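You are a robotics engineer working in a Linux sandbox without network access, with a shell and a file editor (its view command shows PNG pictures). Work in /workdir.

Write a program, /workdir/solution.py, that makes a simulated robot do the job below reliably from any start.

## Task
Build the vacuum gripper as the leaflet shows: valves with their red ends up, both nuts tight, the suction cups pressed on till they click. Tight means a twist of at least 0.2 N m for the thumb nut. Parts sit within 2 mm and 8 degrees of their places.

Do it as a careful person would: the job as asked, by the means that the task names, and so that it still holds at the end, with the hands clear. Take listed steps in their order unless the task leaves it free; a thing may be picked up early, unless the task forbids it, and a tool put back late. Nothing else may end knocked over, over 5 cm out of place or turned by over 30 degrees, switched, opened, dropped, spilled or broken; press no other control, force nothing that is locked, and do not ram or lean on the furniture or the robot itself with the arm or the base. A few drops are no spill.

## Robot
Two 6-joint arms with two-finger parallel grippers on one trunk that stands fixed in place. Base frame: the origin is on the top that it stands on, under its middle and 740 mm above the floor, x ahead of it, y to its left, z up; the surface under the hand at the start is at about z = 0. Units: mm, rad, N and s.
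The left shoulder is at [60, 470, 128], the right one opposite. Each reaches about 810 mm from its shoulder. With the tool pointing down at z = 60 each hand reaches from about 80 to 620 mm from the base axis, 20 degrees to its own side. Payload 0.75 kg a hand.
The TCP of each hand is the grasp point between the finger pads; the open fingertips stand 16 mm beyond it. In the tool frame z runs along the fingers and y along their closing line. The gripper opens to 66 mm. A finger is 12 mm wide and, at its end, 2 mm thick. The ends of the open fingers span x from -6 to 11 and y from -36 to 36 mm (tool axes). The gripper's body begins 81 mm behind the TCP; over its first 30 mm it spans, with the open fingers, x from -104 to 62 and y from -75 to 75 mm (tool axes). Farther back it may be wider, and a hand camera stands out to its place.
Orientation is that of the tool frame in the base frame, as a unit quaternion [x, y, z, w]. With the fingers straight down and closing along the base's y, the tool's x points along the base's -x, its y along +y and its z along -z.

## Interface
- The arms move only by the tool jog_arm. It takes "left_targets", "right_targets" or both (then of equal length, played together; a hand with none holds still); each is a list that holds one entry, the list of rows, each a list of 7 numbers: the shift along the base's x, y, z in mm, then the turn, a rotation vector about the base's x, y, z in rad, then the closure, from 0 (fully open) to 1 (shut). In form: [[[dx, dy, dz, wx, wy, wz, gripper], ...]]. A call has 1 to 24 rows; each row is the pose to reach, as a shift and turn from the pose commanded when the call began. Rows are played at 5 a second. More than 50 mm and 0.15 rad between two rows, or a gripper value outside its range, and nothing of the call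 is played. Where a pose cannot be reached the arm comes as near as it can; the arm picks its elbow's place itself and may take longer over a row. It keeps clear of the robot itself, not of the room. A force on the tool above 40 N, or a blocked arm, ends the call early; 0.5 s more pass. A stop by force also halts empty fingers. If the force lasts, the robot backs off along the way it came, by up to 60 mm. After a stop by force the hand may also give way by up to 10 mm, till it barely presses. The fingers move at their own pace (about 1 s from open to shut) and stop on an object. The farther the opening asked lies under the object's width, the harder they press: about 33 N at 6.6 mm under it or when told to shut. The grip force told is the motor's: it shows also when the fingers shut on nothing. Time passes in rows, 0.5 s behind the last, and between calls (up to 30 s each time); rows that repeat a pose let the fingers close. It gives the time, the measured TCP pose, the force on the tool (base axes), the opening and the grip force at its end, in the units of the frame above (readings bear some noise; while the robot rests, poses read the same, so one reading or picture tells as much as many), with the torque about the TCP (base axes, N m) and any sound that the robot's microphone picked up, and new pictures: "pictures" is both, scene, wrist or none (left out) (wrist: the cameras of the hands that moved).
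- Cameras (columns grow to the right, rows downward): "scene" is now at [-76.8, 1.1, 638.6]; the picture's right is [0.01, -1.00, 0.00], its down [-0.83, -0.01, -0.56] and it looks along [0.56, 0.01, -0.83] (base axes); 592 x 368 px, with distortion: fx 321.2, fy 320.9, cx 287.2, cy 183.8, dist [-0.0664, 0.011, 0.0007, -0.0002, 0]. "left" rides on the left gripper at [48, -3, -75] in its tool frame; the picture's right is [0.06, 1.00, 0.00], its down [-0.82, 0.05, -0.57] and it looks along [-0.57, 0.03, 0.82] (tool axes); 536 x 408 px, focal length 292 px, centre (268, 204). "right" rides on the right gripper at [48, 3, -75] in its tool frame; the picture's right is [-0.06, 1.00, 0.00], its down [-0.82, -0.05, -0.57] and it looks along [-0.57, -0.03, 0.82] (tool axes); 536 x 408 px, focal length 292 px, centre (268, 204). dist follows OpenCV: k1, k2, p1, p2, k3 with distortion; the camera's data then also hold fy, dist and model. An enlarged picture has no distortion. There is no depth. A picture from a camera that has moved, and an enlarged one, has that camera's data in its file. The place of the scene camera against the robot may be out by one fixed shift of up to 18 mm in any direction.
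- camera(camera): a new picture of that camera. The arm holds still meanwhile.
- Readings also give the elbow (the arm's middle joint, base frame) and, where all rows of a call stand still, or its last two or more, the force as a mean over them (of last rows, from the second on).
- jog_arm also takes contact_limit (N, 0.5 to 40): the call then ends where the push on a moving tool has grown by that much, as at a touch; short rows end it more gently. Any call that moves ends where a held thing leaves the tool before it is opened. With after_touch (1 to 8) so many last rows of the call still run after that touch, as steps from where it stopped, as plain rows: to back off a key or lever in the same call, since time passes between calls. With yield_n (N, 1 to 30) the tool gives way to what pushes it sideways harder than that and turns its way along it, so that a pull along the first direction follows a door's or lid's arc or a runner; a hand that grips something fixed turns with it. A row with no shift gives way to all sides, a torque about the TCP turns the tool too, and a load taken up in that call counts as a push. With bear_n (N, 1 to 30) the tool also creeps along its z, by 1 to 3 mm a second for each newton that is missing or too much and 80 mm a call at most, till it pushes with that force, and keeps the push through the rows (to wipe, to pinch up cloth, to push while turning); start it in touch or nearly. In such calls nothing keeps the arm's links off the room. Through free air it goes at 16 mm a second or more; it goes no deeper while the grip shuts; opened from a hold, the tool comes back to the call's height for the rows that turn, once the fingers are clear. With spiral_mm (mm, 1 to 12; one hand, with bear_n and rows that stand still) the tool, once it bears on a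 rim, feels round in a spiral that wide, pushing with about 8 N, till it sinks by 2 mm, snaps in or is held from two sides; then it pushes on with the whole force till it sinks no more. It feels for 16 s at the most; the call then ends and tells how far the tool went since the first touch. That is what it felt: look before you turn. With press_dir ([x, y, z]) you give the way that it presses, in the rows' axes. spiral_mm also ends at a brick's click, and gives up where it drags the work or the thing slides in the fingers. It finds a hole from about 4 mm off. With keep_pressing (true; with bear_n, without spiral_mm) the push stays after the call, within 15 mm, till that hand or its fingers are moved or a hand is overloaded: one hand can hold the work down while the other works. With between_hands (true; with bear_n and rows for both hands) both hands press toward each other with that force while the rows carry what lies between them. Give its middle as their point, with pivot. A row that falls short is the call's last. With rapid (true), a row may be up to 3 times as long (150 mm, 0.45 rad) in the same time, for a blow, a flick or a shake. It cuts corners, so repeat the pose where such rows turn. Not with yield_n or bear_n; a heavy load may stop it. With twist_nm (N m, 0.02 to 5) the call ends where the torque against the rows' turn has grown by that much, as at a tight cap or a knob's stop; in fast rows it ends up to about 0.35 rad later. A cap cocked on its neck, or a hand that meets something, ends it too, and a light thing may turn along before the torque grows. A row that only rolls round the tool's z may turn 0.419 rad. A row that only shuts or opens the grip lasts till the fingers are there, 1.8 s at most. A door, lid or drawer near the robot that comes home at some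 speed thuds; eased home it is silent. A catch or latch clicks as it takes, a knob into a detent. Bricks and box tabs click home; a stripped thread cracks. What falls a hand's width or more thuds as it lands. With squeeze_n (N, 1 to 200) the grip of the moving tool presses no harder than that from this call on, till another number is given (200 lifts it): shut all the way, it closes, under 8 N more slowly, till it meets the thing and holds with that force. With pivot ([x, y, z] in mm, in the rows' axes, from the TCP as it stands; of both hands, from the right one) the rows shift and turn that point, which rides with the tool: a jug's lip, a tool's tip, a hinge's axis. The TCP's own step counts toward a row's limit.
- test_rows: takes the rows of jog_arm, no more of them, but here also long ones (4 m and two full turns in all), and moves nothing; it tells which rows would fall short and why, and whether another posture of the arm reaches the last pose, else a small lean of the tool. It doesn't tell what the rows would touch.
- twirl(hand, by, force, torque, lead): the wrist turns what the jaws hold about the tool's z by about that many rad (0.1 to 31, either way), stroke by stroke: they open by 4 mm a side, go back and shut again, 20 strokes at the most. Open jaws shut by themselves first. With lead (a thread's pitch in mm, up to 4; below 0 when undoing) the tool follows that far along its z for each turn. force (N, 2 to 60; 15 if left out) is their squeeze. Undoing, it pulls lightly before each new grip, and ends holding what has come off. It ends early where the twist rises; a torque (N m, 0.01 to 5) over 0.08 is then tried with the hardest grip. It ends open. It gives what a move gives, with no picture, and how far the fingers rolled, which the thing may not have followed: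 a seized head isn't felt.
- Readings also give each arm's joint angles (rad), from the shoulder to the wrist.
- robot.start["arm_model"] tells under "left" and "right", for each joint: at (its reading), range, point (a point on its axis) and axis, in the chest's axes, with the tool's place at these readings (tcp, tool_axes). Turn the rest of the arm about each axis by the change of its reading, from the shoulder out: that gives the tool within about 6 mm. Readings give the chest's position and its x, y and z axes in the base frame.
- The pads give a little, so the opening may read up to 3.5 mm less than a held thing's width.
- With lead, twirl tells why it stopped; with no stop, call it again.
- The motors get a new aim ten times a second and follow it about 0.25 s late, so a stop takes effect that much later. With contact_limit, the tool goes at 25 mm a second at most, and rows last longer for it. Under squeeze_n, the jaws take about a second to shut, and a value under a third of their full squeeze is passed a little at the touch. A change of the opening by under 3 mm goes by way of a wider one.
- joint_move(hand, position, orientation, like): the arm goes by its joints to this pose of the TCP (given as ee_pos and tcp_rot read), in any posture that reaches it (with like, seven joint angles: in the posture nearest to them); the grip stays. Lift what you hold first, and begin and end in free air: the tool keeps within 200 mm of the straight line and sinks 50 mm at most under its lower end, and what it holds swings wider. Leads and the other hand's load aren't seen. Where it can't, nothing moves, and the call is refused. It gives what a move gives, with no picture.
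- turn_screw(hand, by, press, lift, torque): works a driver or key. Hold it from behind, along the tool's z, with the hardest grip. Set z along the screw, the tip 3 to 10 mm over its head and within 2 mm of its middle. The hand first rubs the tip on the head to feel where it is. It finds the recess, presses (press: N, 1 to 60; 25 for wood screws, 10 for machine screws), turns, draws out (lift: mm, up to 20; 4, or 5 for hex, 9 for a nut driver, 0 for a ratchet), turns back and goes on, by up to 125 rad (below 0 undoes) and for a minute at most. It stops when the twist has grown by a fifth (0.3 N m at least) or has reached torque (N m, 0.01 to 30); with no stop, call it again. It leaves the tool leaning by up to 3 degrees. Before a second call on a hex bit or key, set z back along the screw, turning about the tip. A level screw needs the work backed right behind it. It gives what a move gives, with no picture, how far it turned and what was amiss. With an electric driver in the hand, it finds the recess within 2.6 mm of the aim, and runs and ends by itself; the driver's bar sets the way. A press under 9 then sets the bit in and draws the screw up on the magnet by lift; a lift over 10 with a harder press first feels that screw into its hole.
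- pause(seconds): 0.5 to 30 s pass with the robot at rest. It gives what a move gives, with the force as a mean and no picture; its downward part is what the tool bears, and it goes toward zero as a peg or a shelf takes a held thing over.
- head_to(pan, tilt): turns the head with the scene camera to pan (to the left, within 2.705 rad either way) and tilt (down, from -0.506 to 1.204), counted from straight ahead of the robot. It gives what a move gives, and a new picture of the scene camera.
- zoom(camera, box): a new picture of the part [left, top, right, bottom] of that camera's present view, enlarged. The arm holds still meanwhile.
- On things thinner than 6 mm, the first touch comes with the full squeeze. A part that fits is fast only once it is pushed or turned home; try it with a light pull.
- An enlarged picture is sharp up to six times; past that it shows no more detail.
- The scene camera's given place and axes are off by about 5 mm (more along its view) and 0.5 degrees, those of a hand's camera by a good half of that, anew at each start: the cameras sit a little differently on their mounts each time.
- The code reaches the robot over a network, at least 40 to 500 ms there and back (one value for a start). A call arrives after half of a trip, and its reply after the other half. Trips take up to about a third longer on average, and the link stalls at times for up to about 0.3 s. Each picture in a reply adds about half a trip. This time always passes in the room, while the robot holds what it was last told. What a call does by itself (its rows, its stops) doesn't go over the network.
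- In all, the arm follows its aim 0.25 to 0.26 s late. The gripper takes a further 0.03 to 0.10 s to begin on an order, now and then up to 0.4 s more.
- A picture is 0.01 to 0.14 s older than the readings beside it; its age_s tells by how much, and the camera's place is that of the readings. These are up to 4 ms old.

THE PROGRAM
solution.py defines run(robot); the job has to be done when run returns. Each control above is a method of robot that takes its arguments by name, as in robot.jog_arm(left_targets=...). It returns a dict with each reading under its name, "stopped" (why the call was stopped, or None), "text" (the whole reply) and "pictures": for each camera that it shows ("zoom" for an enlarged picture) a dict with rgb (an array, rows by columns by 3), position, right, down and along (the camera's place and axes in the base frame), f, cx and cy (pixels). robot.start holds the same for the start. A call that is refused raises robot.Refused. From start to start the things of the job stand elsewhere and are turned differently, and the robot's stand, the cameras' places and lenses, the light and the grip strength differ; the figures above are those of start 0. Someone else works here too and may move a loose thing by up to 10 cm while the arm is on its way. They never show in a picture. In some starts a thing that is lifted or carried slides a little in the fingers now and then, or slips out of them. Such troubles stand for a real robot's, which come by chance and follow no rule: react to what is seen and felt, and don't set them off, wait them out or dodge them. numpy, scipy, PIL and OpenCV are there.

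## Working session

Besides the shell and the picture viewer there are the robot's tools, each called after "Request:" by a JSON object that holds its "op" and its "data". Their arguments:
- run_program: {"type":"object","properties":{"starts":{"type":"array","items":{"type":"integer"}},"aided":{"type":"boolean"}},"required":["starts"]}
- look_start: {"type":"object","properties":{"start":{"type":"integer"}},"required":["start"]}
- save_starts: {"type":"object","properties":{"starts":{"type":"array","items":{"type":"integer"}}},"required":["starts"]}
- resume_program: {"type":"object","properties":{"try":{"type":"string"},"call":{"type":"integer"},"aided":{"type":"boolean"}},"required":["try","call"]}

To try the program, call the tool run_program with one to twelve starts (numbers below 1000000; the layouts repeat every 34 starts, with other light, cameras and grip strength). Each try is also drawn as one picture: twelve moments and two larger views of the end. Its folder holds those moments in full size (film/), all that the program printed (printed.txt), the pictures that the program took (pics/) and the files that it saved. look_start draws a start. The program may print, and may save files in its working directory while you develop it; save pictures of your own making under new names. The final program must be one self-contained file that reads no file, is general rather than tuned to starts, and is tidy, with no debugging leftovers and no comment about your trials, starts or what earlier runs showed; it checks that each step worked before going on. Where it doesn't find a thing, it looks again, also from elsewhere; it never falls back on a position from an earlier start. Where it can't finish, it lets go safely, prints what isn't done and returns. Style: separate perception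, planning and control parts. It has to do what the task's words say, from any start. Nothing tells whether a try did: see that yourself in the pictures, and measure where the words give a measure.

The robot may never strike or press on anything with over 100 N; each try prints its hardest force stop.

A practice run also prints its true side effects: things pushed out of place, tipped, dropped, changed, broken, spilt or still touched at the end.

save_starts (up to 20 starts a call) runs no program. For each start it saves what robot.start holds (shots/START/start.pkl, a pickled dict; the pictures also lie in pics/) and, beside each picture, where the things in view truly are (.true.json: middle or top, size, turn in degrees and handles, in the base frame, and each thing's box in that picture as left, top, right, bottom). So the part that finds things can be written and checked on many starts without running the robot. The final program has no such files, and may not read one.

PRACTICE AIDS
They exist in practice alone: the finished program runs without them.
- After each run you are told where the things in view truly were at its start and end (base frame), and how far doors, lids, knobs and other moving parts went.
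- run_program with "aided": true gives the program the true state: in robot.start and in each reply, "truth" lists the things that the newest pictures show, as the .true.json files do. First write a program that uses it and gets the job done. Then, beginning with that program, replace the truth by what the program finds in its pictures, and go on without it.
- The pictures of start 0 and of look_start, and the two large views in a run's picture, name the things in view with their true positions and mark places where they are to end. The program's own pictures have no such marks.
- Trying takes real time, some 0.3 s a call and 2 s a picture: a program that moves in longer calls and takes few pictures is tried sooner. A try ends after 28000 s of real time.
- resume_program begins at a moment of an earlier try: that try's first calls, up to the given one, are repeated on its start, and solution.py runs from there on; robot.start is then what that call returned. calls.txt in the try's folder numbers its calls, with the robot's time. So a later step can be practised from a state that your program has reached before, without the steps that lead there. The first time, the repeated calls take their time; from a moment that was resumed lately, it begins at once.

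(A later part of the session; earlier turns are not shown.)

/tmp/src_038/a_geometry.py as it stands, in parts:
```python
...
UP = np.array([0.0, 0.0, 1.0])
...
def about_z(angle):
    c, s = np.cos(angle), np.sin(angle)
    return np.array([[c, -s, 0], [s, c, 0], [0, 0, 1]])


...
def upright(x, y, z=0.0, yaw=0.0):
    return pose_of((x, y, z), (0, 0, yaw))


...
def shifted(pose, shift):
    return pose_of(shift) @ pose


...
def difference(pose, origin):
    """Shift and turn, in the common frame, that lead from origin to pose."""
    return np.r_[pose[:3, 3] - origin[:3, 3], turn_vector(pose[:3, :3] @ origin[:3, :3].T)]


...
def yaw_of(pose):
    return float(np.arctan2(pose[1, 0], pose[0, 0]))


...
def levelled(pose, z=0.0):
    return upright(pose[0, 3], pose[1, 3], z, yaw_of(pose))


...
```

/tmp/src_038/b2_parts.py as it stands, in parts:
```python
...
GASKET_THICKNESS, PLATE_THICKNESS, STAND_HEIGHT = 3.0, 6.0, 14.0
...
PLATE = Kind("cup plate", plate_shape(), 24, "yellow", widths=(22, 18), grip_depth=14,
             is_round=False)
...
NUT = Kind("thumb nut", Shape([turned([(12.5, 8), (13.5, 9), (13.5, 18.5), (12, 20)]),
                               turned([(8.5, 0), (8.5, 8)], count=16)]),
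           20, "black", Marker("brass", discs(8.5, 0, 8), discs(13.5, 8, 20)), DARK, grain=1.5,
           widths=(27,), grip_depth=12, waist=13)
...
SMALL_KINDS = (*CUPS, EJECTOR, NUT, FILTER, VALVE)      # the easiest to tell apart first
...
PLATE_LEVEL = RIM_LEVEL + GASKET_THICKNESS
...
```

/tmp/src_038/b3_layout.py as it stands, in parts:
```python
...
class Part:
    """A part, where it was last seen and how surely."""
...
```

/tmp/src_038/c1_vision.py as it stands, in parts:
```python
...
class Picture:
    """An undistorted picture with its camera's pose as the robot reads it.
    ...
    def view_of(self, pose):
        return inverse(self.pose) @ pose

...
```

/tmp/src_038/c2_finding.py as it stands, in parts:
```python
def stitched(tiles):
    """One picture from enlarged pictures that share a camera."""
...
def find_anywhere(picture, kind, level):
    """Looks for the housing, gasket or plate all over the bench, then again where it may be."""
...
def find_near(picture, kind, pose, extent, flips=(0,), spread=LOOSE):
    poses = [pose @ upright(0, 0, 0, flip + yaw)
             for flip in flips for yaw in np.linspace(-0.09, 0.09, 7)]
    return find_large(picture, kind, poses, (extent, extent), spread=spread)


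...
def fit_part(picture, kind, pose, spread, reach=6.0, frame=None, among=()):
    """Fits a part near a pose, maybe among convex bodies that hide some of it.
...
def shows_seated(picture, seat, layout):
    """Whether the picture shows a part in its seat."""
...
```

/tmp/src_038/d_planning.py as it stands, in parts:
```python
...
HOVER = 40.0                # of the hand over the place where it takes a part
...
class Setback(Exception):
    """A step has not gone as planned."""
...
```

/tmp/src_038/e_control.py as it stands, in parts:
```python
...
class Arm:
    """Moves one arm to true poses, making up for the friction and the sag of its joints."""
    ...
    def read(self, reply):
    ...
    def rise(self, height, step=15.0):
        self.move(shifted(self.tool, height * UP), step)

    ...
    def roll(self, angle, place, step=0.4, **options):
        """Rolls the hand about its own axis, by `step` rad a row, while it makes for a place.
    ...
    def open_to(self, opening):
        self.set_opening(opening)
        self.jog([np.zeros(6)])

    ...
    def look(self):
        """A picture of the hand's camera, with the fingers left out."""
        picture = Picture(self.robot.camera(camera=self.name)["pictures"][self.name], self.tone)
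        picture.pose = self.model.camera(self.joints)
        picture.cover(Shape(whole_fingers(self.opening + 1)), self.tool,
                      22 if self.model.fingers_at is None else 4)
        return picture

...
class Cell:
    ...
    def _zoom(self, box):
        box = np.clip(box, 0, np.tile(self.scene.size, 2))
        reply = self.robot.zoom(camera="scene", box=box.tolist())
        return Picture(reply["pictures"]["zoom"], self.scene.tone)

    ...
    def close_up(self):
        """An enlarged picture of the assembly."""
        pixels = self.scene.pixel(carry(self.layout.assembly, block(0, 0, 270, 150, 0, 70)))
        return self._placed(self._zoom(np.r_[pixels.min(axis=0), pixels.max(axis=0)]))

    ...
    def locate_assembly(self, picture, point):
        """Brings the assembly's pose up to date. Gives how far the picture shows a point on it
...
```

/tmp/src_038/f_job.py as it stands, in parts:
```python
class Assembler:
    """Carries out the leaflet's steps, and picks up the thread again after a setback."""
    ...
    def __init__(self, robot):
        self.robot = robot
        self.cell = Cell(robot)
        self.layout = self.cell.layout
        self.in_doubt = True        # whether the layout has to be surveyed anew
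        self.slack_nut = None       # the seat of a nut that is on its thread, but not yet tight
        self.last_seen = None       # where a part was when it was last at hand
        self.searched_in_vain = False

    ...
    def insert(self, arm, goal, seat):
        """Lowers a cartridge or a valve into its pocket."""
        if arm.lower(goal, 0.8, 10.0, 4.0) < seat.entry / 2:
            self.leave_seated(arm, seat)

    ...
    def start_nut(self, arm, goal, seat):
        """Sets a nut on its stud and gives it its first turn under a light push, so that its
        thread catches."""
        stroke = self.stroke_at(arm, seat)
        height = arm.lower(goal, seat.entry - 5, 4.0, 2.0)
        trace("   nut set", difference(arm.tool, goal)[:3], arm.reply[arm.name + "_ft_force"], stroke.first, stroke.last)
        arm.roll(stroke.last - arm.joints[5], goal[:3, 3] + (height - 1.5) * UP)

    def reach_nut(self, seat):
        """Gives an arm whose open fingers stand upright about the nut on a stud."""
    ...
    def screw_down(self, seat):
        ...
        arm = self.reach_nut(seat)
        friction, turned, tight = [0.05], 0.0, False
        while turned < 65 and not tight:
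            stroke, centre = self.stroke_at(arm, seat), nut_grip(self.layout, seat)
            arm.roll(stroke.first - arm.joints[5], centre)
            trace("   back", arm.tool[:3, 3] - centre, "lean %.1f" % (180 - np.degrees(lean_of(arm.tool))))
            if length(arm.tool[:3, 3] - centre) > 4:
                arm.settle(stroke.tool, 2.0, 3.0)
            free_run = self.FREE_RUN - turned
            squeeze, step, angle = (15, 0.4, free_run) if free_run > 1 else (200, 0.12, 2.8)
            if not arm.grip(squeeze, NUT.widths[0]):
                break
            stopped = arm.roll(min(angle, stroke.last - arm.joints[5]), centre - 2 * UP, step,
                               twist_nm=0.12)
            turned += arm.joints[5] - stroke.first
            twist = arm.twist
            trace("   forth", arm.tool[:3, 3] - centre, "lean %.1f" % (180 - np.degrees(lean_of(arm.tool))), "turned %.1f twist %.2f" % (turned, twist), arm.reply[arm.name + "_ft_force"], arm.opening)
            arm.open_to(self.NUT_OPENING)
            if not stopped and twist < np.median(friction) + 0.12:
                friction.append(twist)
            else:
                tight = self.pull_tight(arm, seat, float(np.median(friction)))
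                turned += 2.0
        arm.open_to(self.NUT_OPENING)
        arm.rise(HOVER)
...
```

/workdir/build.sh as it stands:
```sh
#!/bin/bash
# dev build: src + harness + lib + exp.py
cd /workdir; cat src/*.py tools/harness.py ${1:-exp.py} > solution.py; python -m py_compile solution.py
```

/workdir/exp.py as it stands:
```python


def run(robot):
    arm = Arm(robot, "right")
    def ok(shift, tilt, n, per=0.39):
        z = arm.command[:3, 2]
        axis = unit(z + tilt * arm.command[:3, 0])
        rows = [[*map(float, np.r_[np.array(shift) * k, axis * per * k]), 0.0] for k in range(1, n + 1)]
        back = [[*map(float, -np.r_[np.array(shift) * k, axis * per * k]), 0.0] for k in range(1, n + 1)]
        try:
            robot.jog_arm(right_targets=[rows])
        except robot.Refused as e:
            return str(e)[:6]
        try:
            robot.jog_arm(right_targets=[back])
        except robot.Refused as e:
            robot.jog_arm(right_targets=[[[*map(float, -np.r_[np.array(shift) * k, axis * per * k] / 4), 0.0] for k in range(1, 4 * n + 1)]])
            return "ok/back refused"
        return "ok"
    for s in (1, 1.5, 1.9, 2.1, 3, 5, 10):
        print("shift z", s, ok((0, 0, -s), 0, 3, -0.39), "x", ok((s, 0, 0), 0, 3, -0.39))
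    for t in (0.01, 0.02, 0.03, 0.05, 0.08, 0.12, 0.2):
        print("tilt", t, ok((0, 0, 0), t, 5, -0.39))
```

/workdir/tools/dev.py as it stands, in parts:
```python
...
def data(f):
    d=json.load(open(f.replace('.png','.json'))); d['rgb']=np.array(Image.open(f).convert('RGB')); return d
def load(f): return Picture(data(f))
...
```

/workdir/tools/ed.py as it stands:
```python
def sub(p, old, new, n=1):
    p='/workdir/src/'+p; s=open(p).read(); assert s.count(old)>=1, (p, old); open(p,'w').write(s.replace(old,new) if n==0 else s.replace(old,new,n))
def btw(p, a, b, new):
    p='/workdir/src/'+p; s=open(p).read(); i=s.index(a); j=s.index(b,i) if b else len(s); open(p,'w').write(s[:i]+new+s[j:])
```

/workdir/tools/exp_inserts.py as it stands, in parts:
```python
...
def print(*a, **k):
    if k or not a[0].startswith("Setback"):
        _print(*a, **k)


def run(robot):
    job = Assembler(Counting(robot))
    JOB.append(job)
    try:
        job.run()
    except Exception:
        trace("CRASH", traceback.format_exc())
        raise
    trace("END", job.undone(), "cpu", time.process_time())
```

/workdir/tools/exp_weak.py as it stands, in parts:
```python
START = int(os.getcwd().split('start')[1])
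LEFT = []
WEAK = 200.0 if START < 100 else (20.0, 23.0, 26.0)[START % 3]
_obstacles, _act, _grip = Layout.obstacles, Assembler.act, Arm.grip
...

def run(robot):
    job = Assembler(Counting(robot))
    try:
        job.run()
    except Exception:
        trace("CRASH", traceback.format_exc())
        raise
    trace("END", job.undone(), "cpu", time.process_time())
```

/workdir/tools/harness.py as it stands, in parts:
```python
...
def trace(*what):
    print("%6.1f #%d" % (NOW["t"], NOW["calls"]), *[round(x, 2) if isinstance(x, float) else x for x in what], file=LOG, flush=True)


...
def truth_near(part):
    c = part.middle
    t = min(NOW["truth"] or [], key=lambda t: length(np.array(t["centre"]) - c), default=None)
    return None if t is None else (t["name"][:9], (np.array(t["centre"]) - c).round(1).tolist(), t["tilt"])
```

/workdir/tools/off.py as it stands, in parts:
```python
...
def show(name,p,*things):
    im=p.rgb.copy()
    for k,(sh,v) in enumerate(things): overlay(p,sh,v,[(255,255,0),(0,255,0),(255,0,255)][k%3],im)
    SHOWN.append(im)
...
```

View /workdir/v/a.png

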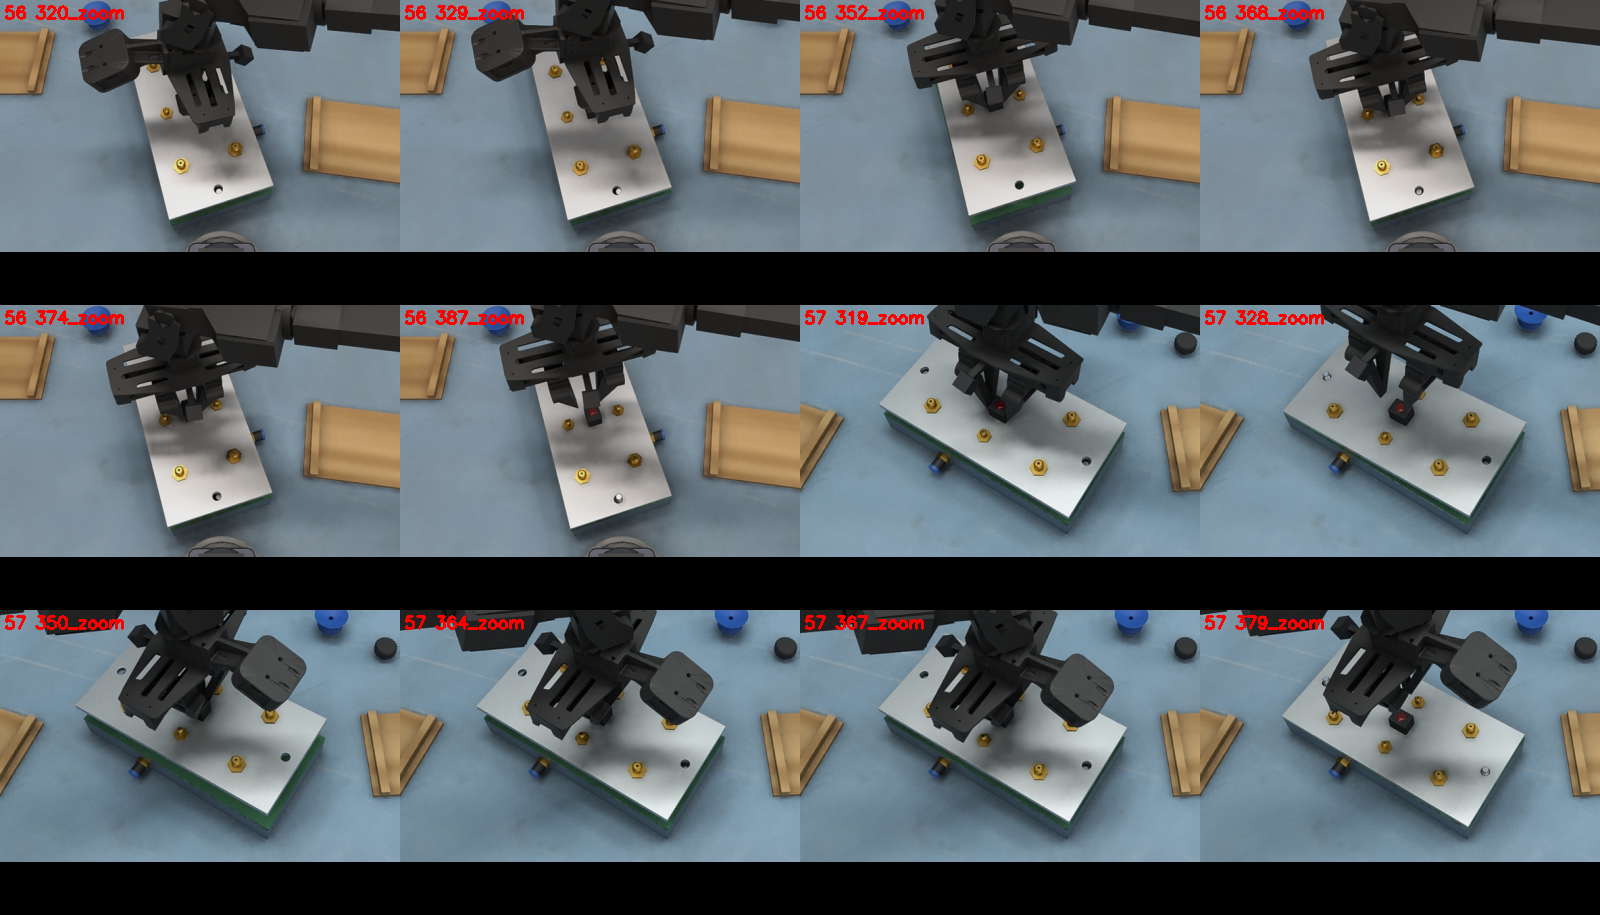

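View /workdir/v/b.png

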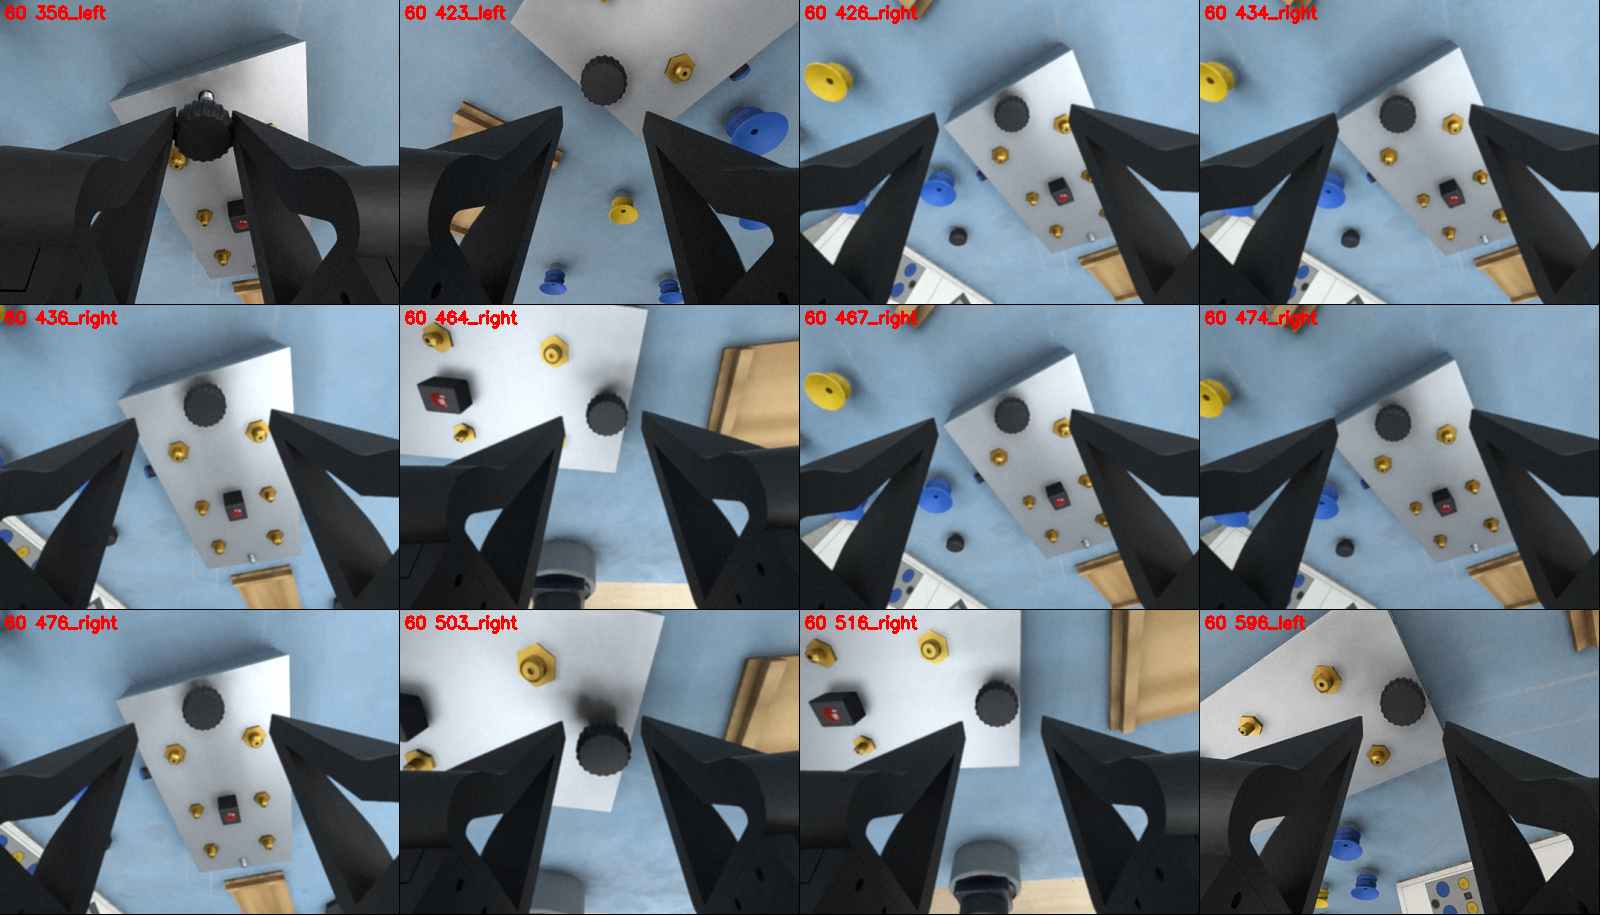

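```bash
cd /workdir && sed -n '/    def deliver/,/    def stroke_at/p' src/f_job.py; grep -n "def locate_assembly" -A26 src/e_control.py; grep -n "def survey" -A40 src/e_control.py; cat tools/off.py | head -60
```

```text
    def deliver(self, arm):
        """Takes the part in a hand to its seat or, if the hold won't do for that, to the bench.
        If the pictures there call for more than a small correction, that is only noted."""
        cell, layout, load = self.cell, self.layout, arm.load
        kind = load.part.kind
        load.tries += 1
        load.may_seat &= load.tries <= self.MOST_TRIES
        to_seat, target = plan_placing(cell.models, arm.name, layout, load, arm.joints[5])
        seat = load.seat if to_seat else None
        planned = target @ inverse(load.held)
        trace("DELIVER", kind.name, "seat" if seat else "bench", target[:3, 3].round(), "lean %.0f" % np.degrees(lean_of(target)), "tool %.0f" % (180 - np.degrees(lean_of(planned))), load.tries)
        cell.travel(arm, shifted(planned, (seat.entry + 13 if seat else 25) * UP))
        picture = arm.look()
        held = Search(picture, kind).in_hand(arm.tool, load.held)
        load.held = load.held if held is None else held
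        if arm.opening < 2.5:
            return
        if seat and kind in SMALL_KINDS:
            picture.cover(kind.shape, arm.tool @ load.held, 4)
            target = shifted(target, cell.locate_assembly(picture, target[:3, 3]))
        goal = target @ inverse(load.held)
        if not is_close(goal, planned, 5, 0.07) and load.tries < 2 * self.MOST_TRIES:
            return
        if seat is None:
            self.put_down(arm, goal, target)
        elif kind in SMALL_KINDS:
            self.fit_on(arm, goal, seat)
        else:
            self.lay_on(arm, target, seat)

    def let_go(self, arm):
        load, arm.load = arm.load, None
        self.last_seen = arm.tool[:3, 3]
        arm.open_to(max(load.width, arm.opening) + 2 * RELEASE_GAP)
        arm.rise(HOVER)

    def put_down(self, arm, goal, target):
        kind = arm.load.part.kind
        arm.settle(shifted(goal, 12 * UP), 2.0, 3.0)
        if arm.lower(goal, 0.0, 5.0) > 7 and arm.load.tries < 2 * self.MOST_TRIES:
            raise Setback(f"the {kind.name} meets something before it is down")
        self.let_go(arm)
        self.layout.loose.append(Part(kind, target))

    def fit_on(self, arm, goal, seat):
        """One try to seat a small part. After two misses, each aims a little to another side."""
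        misses, arm.load.misses = arm.load.misses, arm.load.misses + 1
        goal = shifted(goal, 1.5 * (misses > 1) * about_z(2.4 * misses)[:, 0])
        arm.settle(shifted(goal, (seat.entry + 4) * UP))
        if seat.kind is NUT:
            self.start_nut(arm, goal, seat)
        elif seat.kind in CUPS:
            self.press_on(arm, goal, seat)
        else:
            self.insert(arm, goal, seat)

    def insert(self, arm, goal, seat):
        """Lowers a cartridge or a valve into its pocket."""
        if arm.lower(goal, 0.8, 10.0, 4.0) < seat.entry / 2:
            self.leave_seated(arm, seat)

    def press_on(self, arm, goal, seat):
        """Presses a cup onto its nipple until it clicks."""
        arm.lower(goal, -5.0, 18.0)
        if arm.clicked:
            self.leave_seated(arm, seat)

    def lay_on(self, arm, target, seat):
        """Lays the gasket or the plate over the studs, by the scene camera."""
        load = arm.load
        for _ in range(2):
            arm.settle(shifted(target @ inverse(load.held), (seat.entry + 5) * UP))
            pose = find_layer(self.cell.close_up(), seat.kind, arm.tool @ load.held)
            if pose is None:
                return
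            load.held = inverse(arm.tool) @ pose
        goal = target @ inverse(load.held)
        arm.settle(shifted(goal, (seat.entry + 4) * UP))
        if arm.lower(goal, 0.8, 7.0, 4.0) < seat.entry / 2:
            self.leave_seated(arm, seat)

    def leave_seated(self, arm, seat):
        """Lets go of a part in its seat. A nut is still to be tightened."""
        if seat.kind is NUT:
            arm.load, self.slack_nut = None, seat
            self.layout.filled.append(seat)
            arm.open_to(self.NUT_OPENING)
        else:
            self.let_go(arm)
            self.confirm(arm, seat)

    def confirm(self, arm, seat):
        """Counts a seat as filled once a picture shows its part in it."""
        pose = self.layout.assembly @ seat.pose
        if seat.kind in SMALL_KINDS:
            seated = shows_seated(arm.look(), seat, self.layout) or shows_seated(
                self.cell.view_of(pose[:3, 3], 90), seat, self.layout)
        else:
            seated = shows_seated(self.cell.close_up(), seat, self.layout)
        trace("   seated", seated, truth_near(Part(seat.kind, pose)))
        if not seated:
            raise Setback(f"the {seat.kind.name} isn't in its place")
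        self.layout.filled.append(seat)
        self.in_doubt = seat.kind is PLATE      # the stands are in view now

    # ---- the nuts

    def stroke_at(self, arm, seat):
371:    def locate_assembly(self, picture, point):
372-        """Brings the assembly's pose up to date. Gives how far the picture shows a point on it
373-        to be from where it was expected."""
374-        layout, top = self.layout, self.layout.top
375-        picture = without(picture, layout.exposed)
376-        expected = layout.assembly @ top.pose
377-        pose, fit = fit_part(picture, top.kind, expected, (2, 2, 2, 0.008, 0.008, 0.012), 9)
378-        if fit.share < 0.8:
379-            other = find_near(picture, top.kind, expected, 15, spread=(4, 4, 2, 0.008, 0.008, 0.03))
380-            if other.matched > fit.matched:
381-                pose, fit = picture.pose @ other.view, other
382-        shift = carry(pose @ inverse(expected), point) - point
383-        trace("   assembly", shift, round(57 * wrap(yaw_of(pose) - yaw_of(expected)), 2), fit.matched, fit.visible)
384-        show("assembly", picture, (top.kind.shape, fit.view))
385-        if fit.share < 0.55:
386-            raise Setback("the assembly isn't where it was")
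387-        turn = turn_about(point, wrap(yaw_of(pose) - yaw_of(expected)) * UP)
388-        layout.assembly = shifted(turn @ layout.assembly, shift * (1, 1, 0))
389-        return shift
390-
391-    def inspect(self, part, picture):
392-        """Brings the pose of a loose part up to date from a hand camera's picture."""
393-        layout = self.layout
394-        layout.loose.remove(part)
395-        found = picture and find_again(picture, part, layout)
396-        if not found:
397-            self.mistaken.append(part)
328:    def survey(self):
329-        """Takes stock of the bench with the scene camera."""
330-        layout = self.layout
331-        picture = self.calibrate() if self.scene_correction is None else self.overview()
332-        layout.furniture, layout.loose = find_furniture(picture), []
333-        self._take_stock(picture, (GASKET, PLATE))
334-        self._find_assembly(without(picture, layout.loose + layout.exposed))
335-        layout.stands = find_stands(without(picture, layout.built + layout.loose, layout.furniture))
336-        self._take_stock(picture, SMALL_KINDS)
337-        trace("survey", " ".join("%s%s%d" % (p.kind.name[:3], "" if p.rest == "upright" else "(" + p.rest + ")", 100 * p.score) for p in layout.loose), len(layout.stands), len(layout.furniture))
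338-        show("survey", picture, *[(p.kind.shape, picture.view_of(p.pose)) for p in layout.loose + layout.built])
339-
340-    def _take_stock(self, picture, kinds):
341-        layout = self.layout
342-        carried = [arm.load.part.kind for arm in self.arms.values() if arm.load]
343-        for kind in kinds:
344-            count = len(layout.open_seats(kind)) - carried.count(kind)
345-            found = find_parts(picture, kind, layout) if count else []
346-            least = CLEAR if kind is layout.due else 0.62
347-            if kind in SMALL_KINDS and sum(part.score > least for part in found) < count:
348-                found = find_parts(picture, kind, layout, raised=True)
349-            layout.loose += self._credible(found)[:count]
350-
351-    def _credible(self, parts):
352-        """The sightings, which count less for each time that a close look hasn't borne them out."""
353-        for part in parts:
354-            part.score -= 0.2 * sum(map(part.is_near, self.mistaken))
355-        return best_first(part for part in parts if part.score > 0.4)
356-
357-    def _find_assembly(self, picture):
358-        layout, top = self.layout, self.layout.top
359-        if any(length((part.pose - layout.assembly)[:2, 3]) < 90 for part in layout.loose):
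360-            return
361-        fit = find_near(picture, top.kind, layout.assembly @ top.pose, 15)
362-        if not is_sure(fit):
363-            fit = find_anywhere(picture, top.kind, top.pose[2, 3])
364-        if not is_sure(fit):
365-            raise Setback("the assembly isn't in view")
366-        pose = levelled(picture.pose @ fit.view)
367-        if top.kind is not HOUSING and pose[:3, 0] @ layout.assembly[:3, 0] < 0:
368-            pose = pose @ upright(0, 0, 0, np.pi)
import os; os.chdir('/workdir')
exec(open('tools/dev.py').read())
os.chdir('/tmp'); exec(open('/workdir/tools/harness.py').read()); os.chdir('/workdir')
trace=lambda *a:print(*a); SHOWN=[]
def show(name,p,*things):
    im=p.rgb.copy()
    for k,(sh,v) in enumerate(things): overlay(p,sh,v,[(255,255,0),(0,255,0),(255,0,255)][k%3],im)
    SHOWN.append(im)
def pics_by_call(run):
    calls=[l.split() for l in open(f'runs/{run}/calls.txt')]
    calls=[int(c[0]) for c in calls if c[-1] in('camera','zoom','head_to')]
    fs=sorted([f for f in glob.glob(f'runs/{run}/pics/*.png') if not os.path.basename(f).startswith('000')],key=lambda f:int(os.path.basename(f).split('_')[0]))
    return dict(zip(calls[::-1],fs[::-1]))
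def state_before(run,call):
    n=max(k for k in (int(f.split('_')[-1][:-4]) for f in glob.glob(f'runs/{run}/state_*.pkl')) if k<call)
    return restore(f'runs/{run}/state_{n}.pkl',None)
def hand_picture(run,call,job=None,opening=None):
    job=job or state_before(run,call); f=pics_by_call(run)[call]; arm=job.cell.arms[f.split('_')[-1][:-4]]
    p=Picture(data(f),load(f'runs/{run}/pics/000_{arm.name}.png').tone); m=arm.model; arm.joints=m.kinematics.solve(p.read_pose@inverse(m.read_mount)); p.pose=m.camera(arm.joints)
    p.cover(Shape(whole_fingers((opening or arm.opening)+1)),arm.tool,4)
    return job,arm,p
def scene_picture(run,call,job=None):
    job=job or state_before(run,call); p=Picture(data(pics_by_call(run)[call]),load(f'runs/{run}/pics/001_scene.png').tone); p.pose=job.cell.scene_correction@p.read_pose
    return job,p
D=np.array([1,1,1,57,57,57])
def survey_picture(run,call):
    job=restore(f'runs/{run}/state_{call}.pkl',None); P=pics_by_call(run); tone=load(f'runs/{run}/pics/001_scene.png').tone
    job.layout.trunk=trunk_shape([a.kinematics.shoulder for a in job.cell.arms.values()])
    return job,job.cell._placed(stitched([Picture(data(P[c]),tone) for c in range(call-3,call+1)]))
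def first_call(run): return min(int(f.split('_')[-1][:-4]) for f in glob.glob(f'runs/{run}/state_*.pkl'))
```

```bash
cd /workdir && cat > tools/t6.py <<'E'
exec(open('/workdir/tools/off.py').read())
run='038_start60'
tone=load(f'runs/{run}/pics/001_scene.png').tone
guess=upright(280,60,PLATE_LEVEL,np.radians(90))
for c in (339,428,469):
    p=stitched([Picture(data(f'runs/{run}/pics/{k}_zoom.png'),tone) for k in range(c,c+4)])
    fit=find_anywhere(p,PLATE,PLATE_LEVEL); pose=levelled(p.pose@fit.view)
    print('scene',c,pose[:3,3].round(1),round(np.degrees(yaw_of(pose)),1),fit.matched,fit.visible)
for n,op in (('423_left',38),('426_right',66),('464_right',38),('467_right',66),('516_right',38)):
    p=Picture(data(f'runs/{run}/pics/{n}.png'),load(f'runs/{run}/pics/000_{n.split("_")[1]}.png').tone)
    fit=find_near(p,PLATE,guess,25,spread=(8,8,8,0.06,0.06,0.08))
    pose=p.pose@fit.view
    seat=min((pose@upright(x,0,PLATE_THICKNESS) for x in (-105,105)),key=lambda s:s[1,3])
    found,f2=fit_part(p,NUT,seat,(2,2,2,0.02,0.02,0.02),7)
    print(n,'plate',fit.matched,fit.visible,'nut',(difference(found,seat)*D).round(1),f2.matched,f2.visible)
    show(n,p,(PLATE.shape,fit.view),(NUT.shape,f2.view))
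import cv2
cv2.imwrite('v/a.png',np.hstack([cv2.cvtColor(s,cv2.COLOR_RGB2BGR) for s in SHOWN[:3]]))
E
python tools/t6.py; awk '$1>=300 && $1<=405' runs/038_start60/calls.txt | awk '{printf "%s:%s:%s ", $1,$2,substr($4,1,3)}'; grep -n "def view_of" -A22 src/e_control.py
```

```text
scene 339 [284.8  59.9   0. ] 90.0 405 418
scene 428 [281.6  61.1   0. ] 88.3 388 417
scene 469 [277.   57.9   0. ] 86.3 392 419
423_left plate 93 115 nut [-0.8  0.8  0.2 -0.1 -0.  -0. ] 103 103
426_right plate 309 436 nut [-0.2  0.7  0.  -0.1 -0.  -0. ] 103 103
464_right plate 141 229 nut [-0.   0.8 -0.4 -0.   0.  -0. ] 100 103
467_right plate 326 436 nut [-0.2  0.7  0.1 -0.  -0.  -0. ] 103 103
516_right plate 140 229 nut [-0.2  1.  -0.  -0.1  0.   0. ] 101 103
300:352.2:zoo 301:355.9:jog 302:359.4:jog 303:359.5:zoo 304:359.6:zoo 305:359.7:zoo 306:359.9:zoo 307:364.7:jog 308:364.8:cam 309:366.6:jog 310:367.4:jog 311:368.4:jog 312:369.4:jog 313:370.4:jog 314:371.3:jog 315:372.1:jog 316:372.9:jog 317:374.1:jog 318:378.9:jog 319:379.0:cam 320:380.4:jog 321:381.2:jog 322:382.0:jog 323:382.8:jog 324:383.5:jog 325:384.5:jog 326:385.5:jog 327:386.5:jog 328:387.5:jog 329:390.4:jog 330:391.4:jog 331:392.4:jog 332:394.3:jog 333:395.1:jog 334:398.0:jog 335:399.4:jog 336:402.4:jog 337:404.2:jog 338:407.2:jog 339:408.6:jog 340:411.6:jog 341:412.6:jog 342:415.6:jog 343:416.4:jog 344:417.3:jog 345:418.7:jog 346:422.5:jog 347:424.3:jog 348:427.4:jog 349:428.8:jog 350:431.8:jog 351:432.8:jog 352:435.7:jog 353:437.1:jog 354:440.5:jog 355:441.5:jog 356:444.5:jog 357:445.9:jog 358:449.2:jog 359:451.1:jog 360:454.1:jog 361:455.4:jog 362:457.4:jog 363:458.5:jog 364:460.7:jog 365:461.9:jog 366:465.6:jog 367:466.6:jog 368:467.4:jog 369:468.2:jog 370:469.0:jog 371:470.0:jog 372:470.8:jog 373:471.5:jog 374:472.3:jog 375:473.1:jog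 376:474.0:jog 377:474.8:jog 378:475.5:jog 379:477.4:jog 380:478.1:jog 381:479.3:jog 382:479.4:cam 383:483.7:jog 384:487.7:jog 385:487.8:cam 386:491.2:jog 387:491.3:zoo 388:491.4:zoo 389:491.5:zoo 390:491.6:zoo 391:495.7:jog 392:495.8:cam 393:498.4:jog 394:498.4:cam 395:499.7:jog 396:500.4:jog 397:501.4:jog 398:502.4:jog 399:503.4:jog 400:504.4:jog 401:505.1:jog 402:505.9:jog 403:506.7:jog 404:507.9:jog 405:508.9:jog 237:    def view_of(self, point, distance):
238-        """A hand camera's picture of a point; None if no hand gets there."""
239-        name, pose = plan_view(self.models, self.layout, point, distance)
240-        if name is None:
241-            return None
242-        self.arms[name].set_opening(FULL_OPENING)
243-        self.travel(self.arms[name], pose)
244-        return self.arms[name].look()
245-
246-    # ---- the scene camera
247-
248-    def _zoom(self, box):
249-        box = np.clip(box, 0, np.tile(self.scene.size, 2))
250-        reply = self.robot.zoom(camera="scene", box=box.tolist())
251-        return Picture(reply["pictures"]["zoom"], self.scene.tone)
252-
253-    def _placed(self, picture):
254-        if self.scene_correction is not None:
255-            picture.pose = self.scene_correction @ picture.read_pose
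256-        for arm in self.arms.values():
257-            arm.hide_in(picture)
258-        return picture
259-
```

```bash
cd /workdir && grep -n "^def without" -A10 src/*.py && python - <<'E'
import sys; sys.path.insert(0,'tools')
from ed import *
btw('f_job.py','        pose = self.layout.assembly @ seat.pose\n        if seat.kind in SMALL_KINDS:\n            seated = shows_seated(arm.look()','        else:\n            seated = shows_seated(self.cell.close_up()','''        if seat.kind in SMALL_KINDS:
            seated = shows_seated(arm.look(), seat, self.layout) or self.second_look(seat)
''')
sub('f_job.py','truth_near(Part(seat.kind, pose)))\n        if not seated','truth_near(Part(seat.kind, self.layout.assembly @ seat.pose)))\n        if not seated')
sub('f_job.py','''      # the stands are in view now

''','''      # the stands are in view now

    def second_look(self, seat):
        """Whether a wider view shows a part in its seat, even if the assembly has slid."""
        point = (self.layout.assembly @ seat.pose)[:3, 3]
        picture = self.cell.view_of(point, 90)
        if picture is None:
            return False
        self.cell.locate_assembly(picture, point)
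        return shows_seated(picture, seat, self.layout)

''')
sub('f_job.py','''        self.last_seen = None       # where''','''        self.free_run = 0.0         # rad that this nut may still be turned fast
        self.last_seen = None       # where''')
sub('f_job.py','''        arm.roll(stroke.last - arm.joints[5], goal[:3, 3] + (height - 1.5) * UP)
''','''        arm.roll(stroke.last - arm.joints[5], goal[:3, 3] + (height - 1.5) * UP)
        self.free_run = self.FREE_RUN
''')
sub('f_job.py','''            free_run = self.FREE_RUN - turned
            squeeze, step, angle = (15, 0.4, free_run) if free_run > 1 else (200, 0.12, 2.8)
''','''            is_free = self.free_run > 1
            squeeze, step, angle = (15, 0.4, self.free_run) if is_free else (200, 0.12, 2.8)
''')
sub('f_job.py','''            turned += arm.joints[5] - stroke.first
''','''            turned += arm.joints[5] - stroke.first
            self.free_run -= arm.joints[5] - stroke.first
''')
sub('f_job.py','''        self.slack_nut = None
        self.layout.filled.remove(seat)''','''        self.slack_nut, self.free_run = None, 0.0
        self.layout.filled.remove(seat)''')
E
grep -n "shows_seated(" src/*.py; sed -n '/def confirm/,/def stroke_at/p' src/f_job.py
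```

```text
src/c2_finding.py:442:def without(picture, parts, shapes=()):
src/c2_finding.py-443-    """The picture with parts and other shapes left out."""
src/c2_finding.py-444-    picture = copy.copy(picture)
src/c2_finding.py-445-    for part in parts:
src/c2_finding.py-446-        picture.cover(part.kind.shape, part.pose, 3)
src/c2_finding.py-447-    for shape in shapes:
src/c2_finding.py-448-        picture.cover(shape, np.eye(4), 4)
src/c2_finding.py-449-    return picture
src/c2_finding.py-450-
src/c2_finding.py-451-
src/c2_finding.py-452-KNOBS = {PLATE: Shape(bulk=[solid.corners for solid in PLATE.shape.outlined]),
--
src/c2_finding.py:471:def without_knobs(picture, layout):
src/c2_finding.py-472-    picture = copy.copy(picture)
src/c2_finding.py-473-    for part in layout.large_parts:
src/c2_finding.py-474-        if part.kind in KNOBS:
src/c2_finding.py-475-            picture.cover(KNOBS[part.kind], part.pose, 3)
src/c2_finding.py-476-    return picture
src/c2_finding.py-477-
src/c2_finding.py-478-
src/c2_finding.py-479-def find_parts(picture, kind, layout, raised=False):
src/c2_finding.py-480-    """The loose parts of a kind that the layout doesn't know yet, the clearest first.
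src/c2_finding.py-481-    If `raised`, small ones may also rest on the assembly or on something else."""
src/c2_finding.py:536:def shows_seated(picture, seat, layout):
src/f_job.py:268:            seated = shows_seated(arm.look(), seat, self.layout) or self.second_look(seat)
src/f_job.py:270:            seated = shows_seated(self.cell.close_up(), seat, self.layout)
src/f_job.py:284:        return shows_seated(picture, seat, self.layout)
    def confirm(self, arm, seat):
        """Counts a seat as filled once a picture shows its part in it."""
        if seat.kind in SMALL_KINDS:
            seated = shows_seated(arm.look(), seat, self.layout) or self.second_look(seat)
        else:
            seated = shows_seated(self.cell.close_up(), seat, self.layout)
        trace("   seated", seated, truth_near(Part(seat.kind, self.layout.assembly @ seat.pose)))
        if not seated:
            raise Setback(f"the {seat.kind.name} isn't in its place")
        self.layout.filled.append(seat)
        self.in_doubt = seat.kind is PLATE      # the stands are in view now

    def second_look(self, seat):
        """Whether a wider view shows a part in its seat, even if the assembly has slid."""
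        point = (self.layout.assembly @ seat.pose)[:3, 3]
        picture = self.cell.view_of(point, 90)
        if picture is None:
            return False
        self.cell.locate_assembly(picture, point)
        return shows_seated(picture, seat, self.layout)

    # ---- the nuts

    def stroke_at(self, arm, seat):
```

```bash
cd /workdir && for r in 026 027 029 030 031 032 033 036 037; do echo "$r: plates $(grep -l 'DELIVER cup plate seat' runs/${r}*/log.txt | wc -l) deliveries $(cat runs/${r}*/log.txt | grep -c 'DELIVER cup plate seat') plate-not $(cat runs/${r}*/log.txt | grep -c "SETBACK the cup plate isn't in") gasket deliveries $(cat runs/${r}*/log.txt | grep -c 'DELIVER fiber gasket seat\|DELIVER gasket seat') gasket-not $(cat runs/${r}*/log.txt | grep -c "gasket isn't in its")"; done; grep -h -A12 "DELIVER cup plate seat" runs/037_start{4,9}/log.txt | cut -c1-150
```

```text
026: plates 9 deliveries 10 plate-not 0 gasket deliveries 10 gasket-not 0
027: plates 9 deliveries 16 plate-not 0 gasket deliveries 13 gasket-not 0
029: plates 9 deliveries 14 plate-not 0 gasket deliveries 14 gasket-not 0
030: plates 12 deliveries 18 plate-not 0 gasket deliveries 12 gasket-not 0
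031: plates 10 deliveries 19 plate-not 1 gasket deliveries 36 gasket-not 0
032: plates 11 deliveries 16 plate-not 0 gasket deliveries 13 gasket-not 0
033: plates 8 deliveries 9 plate-not 0 gasket deliveries 12 gasket-not 0
036: plates 3 deliveries 3 plate-not 0 gasket deliveries 3 gasket-not 0
037: plates 12 deliveries 15 plate-not 0 gasket deliveries 14 gasket-not 0
 113.8 #80 DELIVER cup plate seat [199.  11.  33.] lean 0 tool 0 1
 118.9 #82    held cup plate [-0.05 -0.16 -0.25] [ 0.01 -0.07 -0.16] 81 92 0.96
 123.2 #88    layer [ 0.94 -0.22 -1.56  0.03 -0.18  0.06] 175 181
 124.2 #90    layer [ 0.13  0.15 -0.73  0.06 -0.06  0.02] 176 180
 126.2 #92      lower [-0.22 -0.62 15.94] [0.8, 0.9, -4.0] 21.7 0
 127.3 #93      lower [-0.13 -0.65 12.42] [-1.4, -3.2, -4.2] 21.7 0
 128.3 #94      lower [-0.21  0.21  9.06] [-0.7, -0.2, -2.9] 21.7 0
 129.3 #95      lower [-0.26  0.13  4.64] [-0.5, 0.0, -3.4] 21.7 0
 130.3 #96      lower [0.2  0.53 0.6 ] [0.3, 1.1, -3.1] 21.7 0
 132.5 #99    in seat [ 0.09  0.46 -2.03 -0.06 -0.3   0.14] 192 199
 132.5 #99    seated True ('cup plate', [2.2, -1.2, 0.0], 0)
 136.8 #104    stand [191.88  96.65] [170.61 245.85   0.31] 307 336
 136.8 #104    stand [190.15  95.73] [ 304.6  -301.34   -0.24] 306 337
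--
 136.8 #86 DELIVER cup plate seat [193. -94.  33.] lean 0 tool 0 1
 142.4 #88    held cup plate [-0.16 -0.04 -0.46] [-0.03 -0.41  0.08] 83 91 0.99
 146.7 #93    layer [ 0.04 -0.58 -1.03  0.35 -0.09  0.05] 179 185
 149.0 #96    layer [ 0.92  0.56 -0.35  0.17  0.02 -0.08] 181 185
 152.7 #99      lower [-1.27 -0.5  12.79] [-0.5, -0.3, -3.5] 21.8 0
 153.8 #100      lower [-1.53 -0.43 12.66] [-2.4, -5.2, 7.8] 21.8 1
 153.8 #100 DELIVER cup plate seat [193. -94.  33.] lean 0 tool 1 2
 154.8 #102    held cup plate [-0.16  0.84 -1.37] [-0.1   0.45 -0.05] 79 91 0.95
 160.0 #108    layer [ 0.1  -0.49 -1.28  0.34 -0.12  0.02] 179 184
 162.4 #111    layer [ 0.34  0.12 -0.19  0.16  0.05 -0.03] 183 186
 164.0 #112      lower [-1.33 -1.19 16.  ] [1.3, 1.1, -3.2] 21.8 0
 165.1 #113      lower [ 0.41 -0.94 13.13] [0.1, 0.5, -1.8] 21.8 0
 166.3 #114      lower [-0.    0.15  8.54] [0.3, -0.4, -3.9] 21.8 0
 167.5 #115      lower [0.01 0.62 4.62] [-0.3, -0.5, -2.7] 21.8 0
 168.6 #116      lower [-0.11 -0.67 -0.44] [0.3, 1.3, -1.9] 21.8 0
 171.2 #119    in seat [-0.12 -0.46 -0.78  0.34 -0.11  0.05] 184 187
 171.2 #119    seated True ('cup plate', [1.0, -0.9, 0.0], 0)
 175.2 #124    stand [191.39  96.65] [275.62 267.5    1.39] 248 304
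 175.2 #124    stand [ 95.08 188.62] [ 297.55 -335.59   -0.66] 272 304
```

```bash
cd /workdir && python - <<'E'
s=open('tools/exp_weak.py').read()
s=s.replace("WEAK = 200.0 if START < 100 else (20.0, 23.0, 26.0)[START % 3]","WEAK = 200.0")
s=s.replace("def run(robot):","""_confirm, _roll = Assembler.confirm, Arm.roll
COUNT = {"confirm": 0, "roll": 0}


def confirm(self, arm, seat):
    if seat.kind is NUT:
        COUNT["confirm"] += 1
        if COUNT["confirm"] == 1:
            raise Setback("TEST: check rejected")
        trace("TEST: stale pose")
        self.layout.assembly = shifted(self.layout.assembly, 7 * about_z(START + COUNT["confirm"])[:, 0])
    _confirm(self, arm, seat)


def roll(self, *a, **k):
    if "twist_nm" in k:
        COUNT["roll"] += 1
        if COUNT["roll"] == 3:
            raise Setback("TEST: interrupted")
        if COUNT["roll"] == 13:
            self.closure = 1.0
            JOB[0].slack_nut, JOB[0].free_run = None, 0.0
            JOB[0].layout.filled.pop()
            self.open_to(38)
            self.rise(HOVER)
            raise Setback("TEST: forgotten")
    return _roll(self, *a, **k)


Assembler.confirm, Arm.roll = confirm, roll
JOB = []


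def run(robot):""").replace("    try:\n        job.run()","    JOB.append(job)\n    try:\n        job.run()")
open('tools/exp_nut2.py','w').write(s)
E
./build.sh tools/exp_nut2.py
```

```text
(no output)
```

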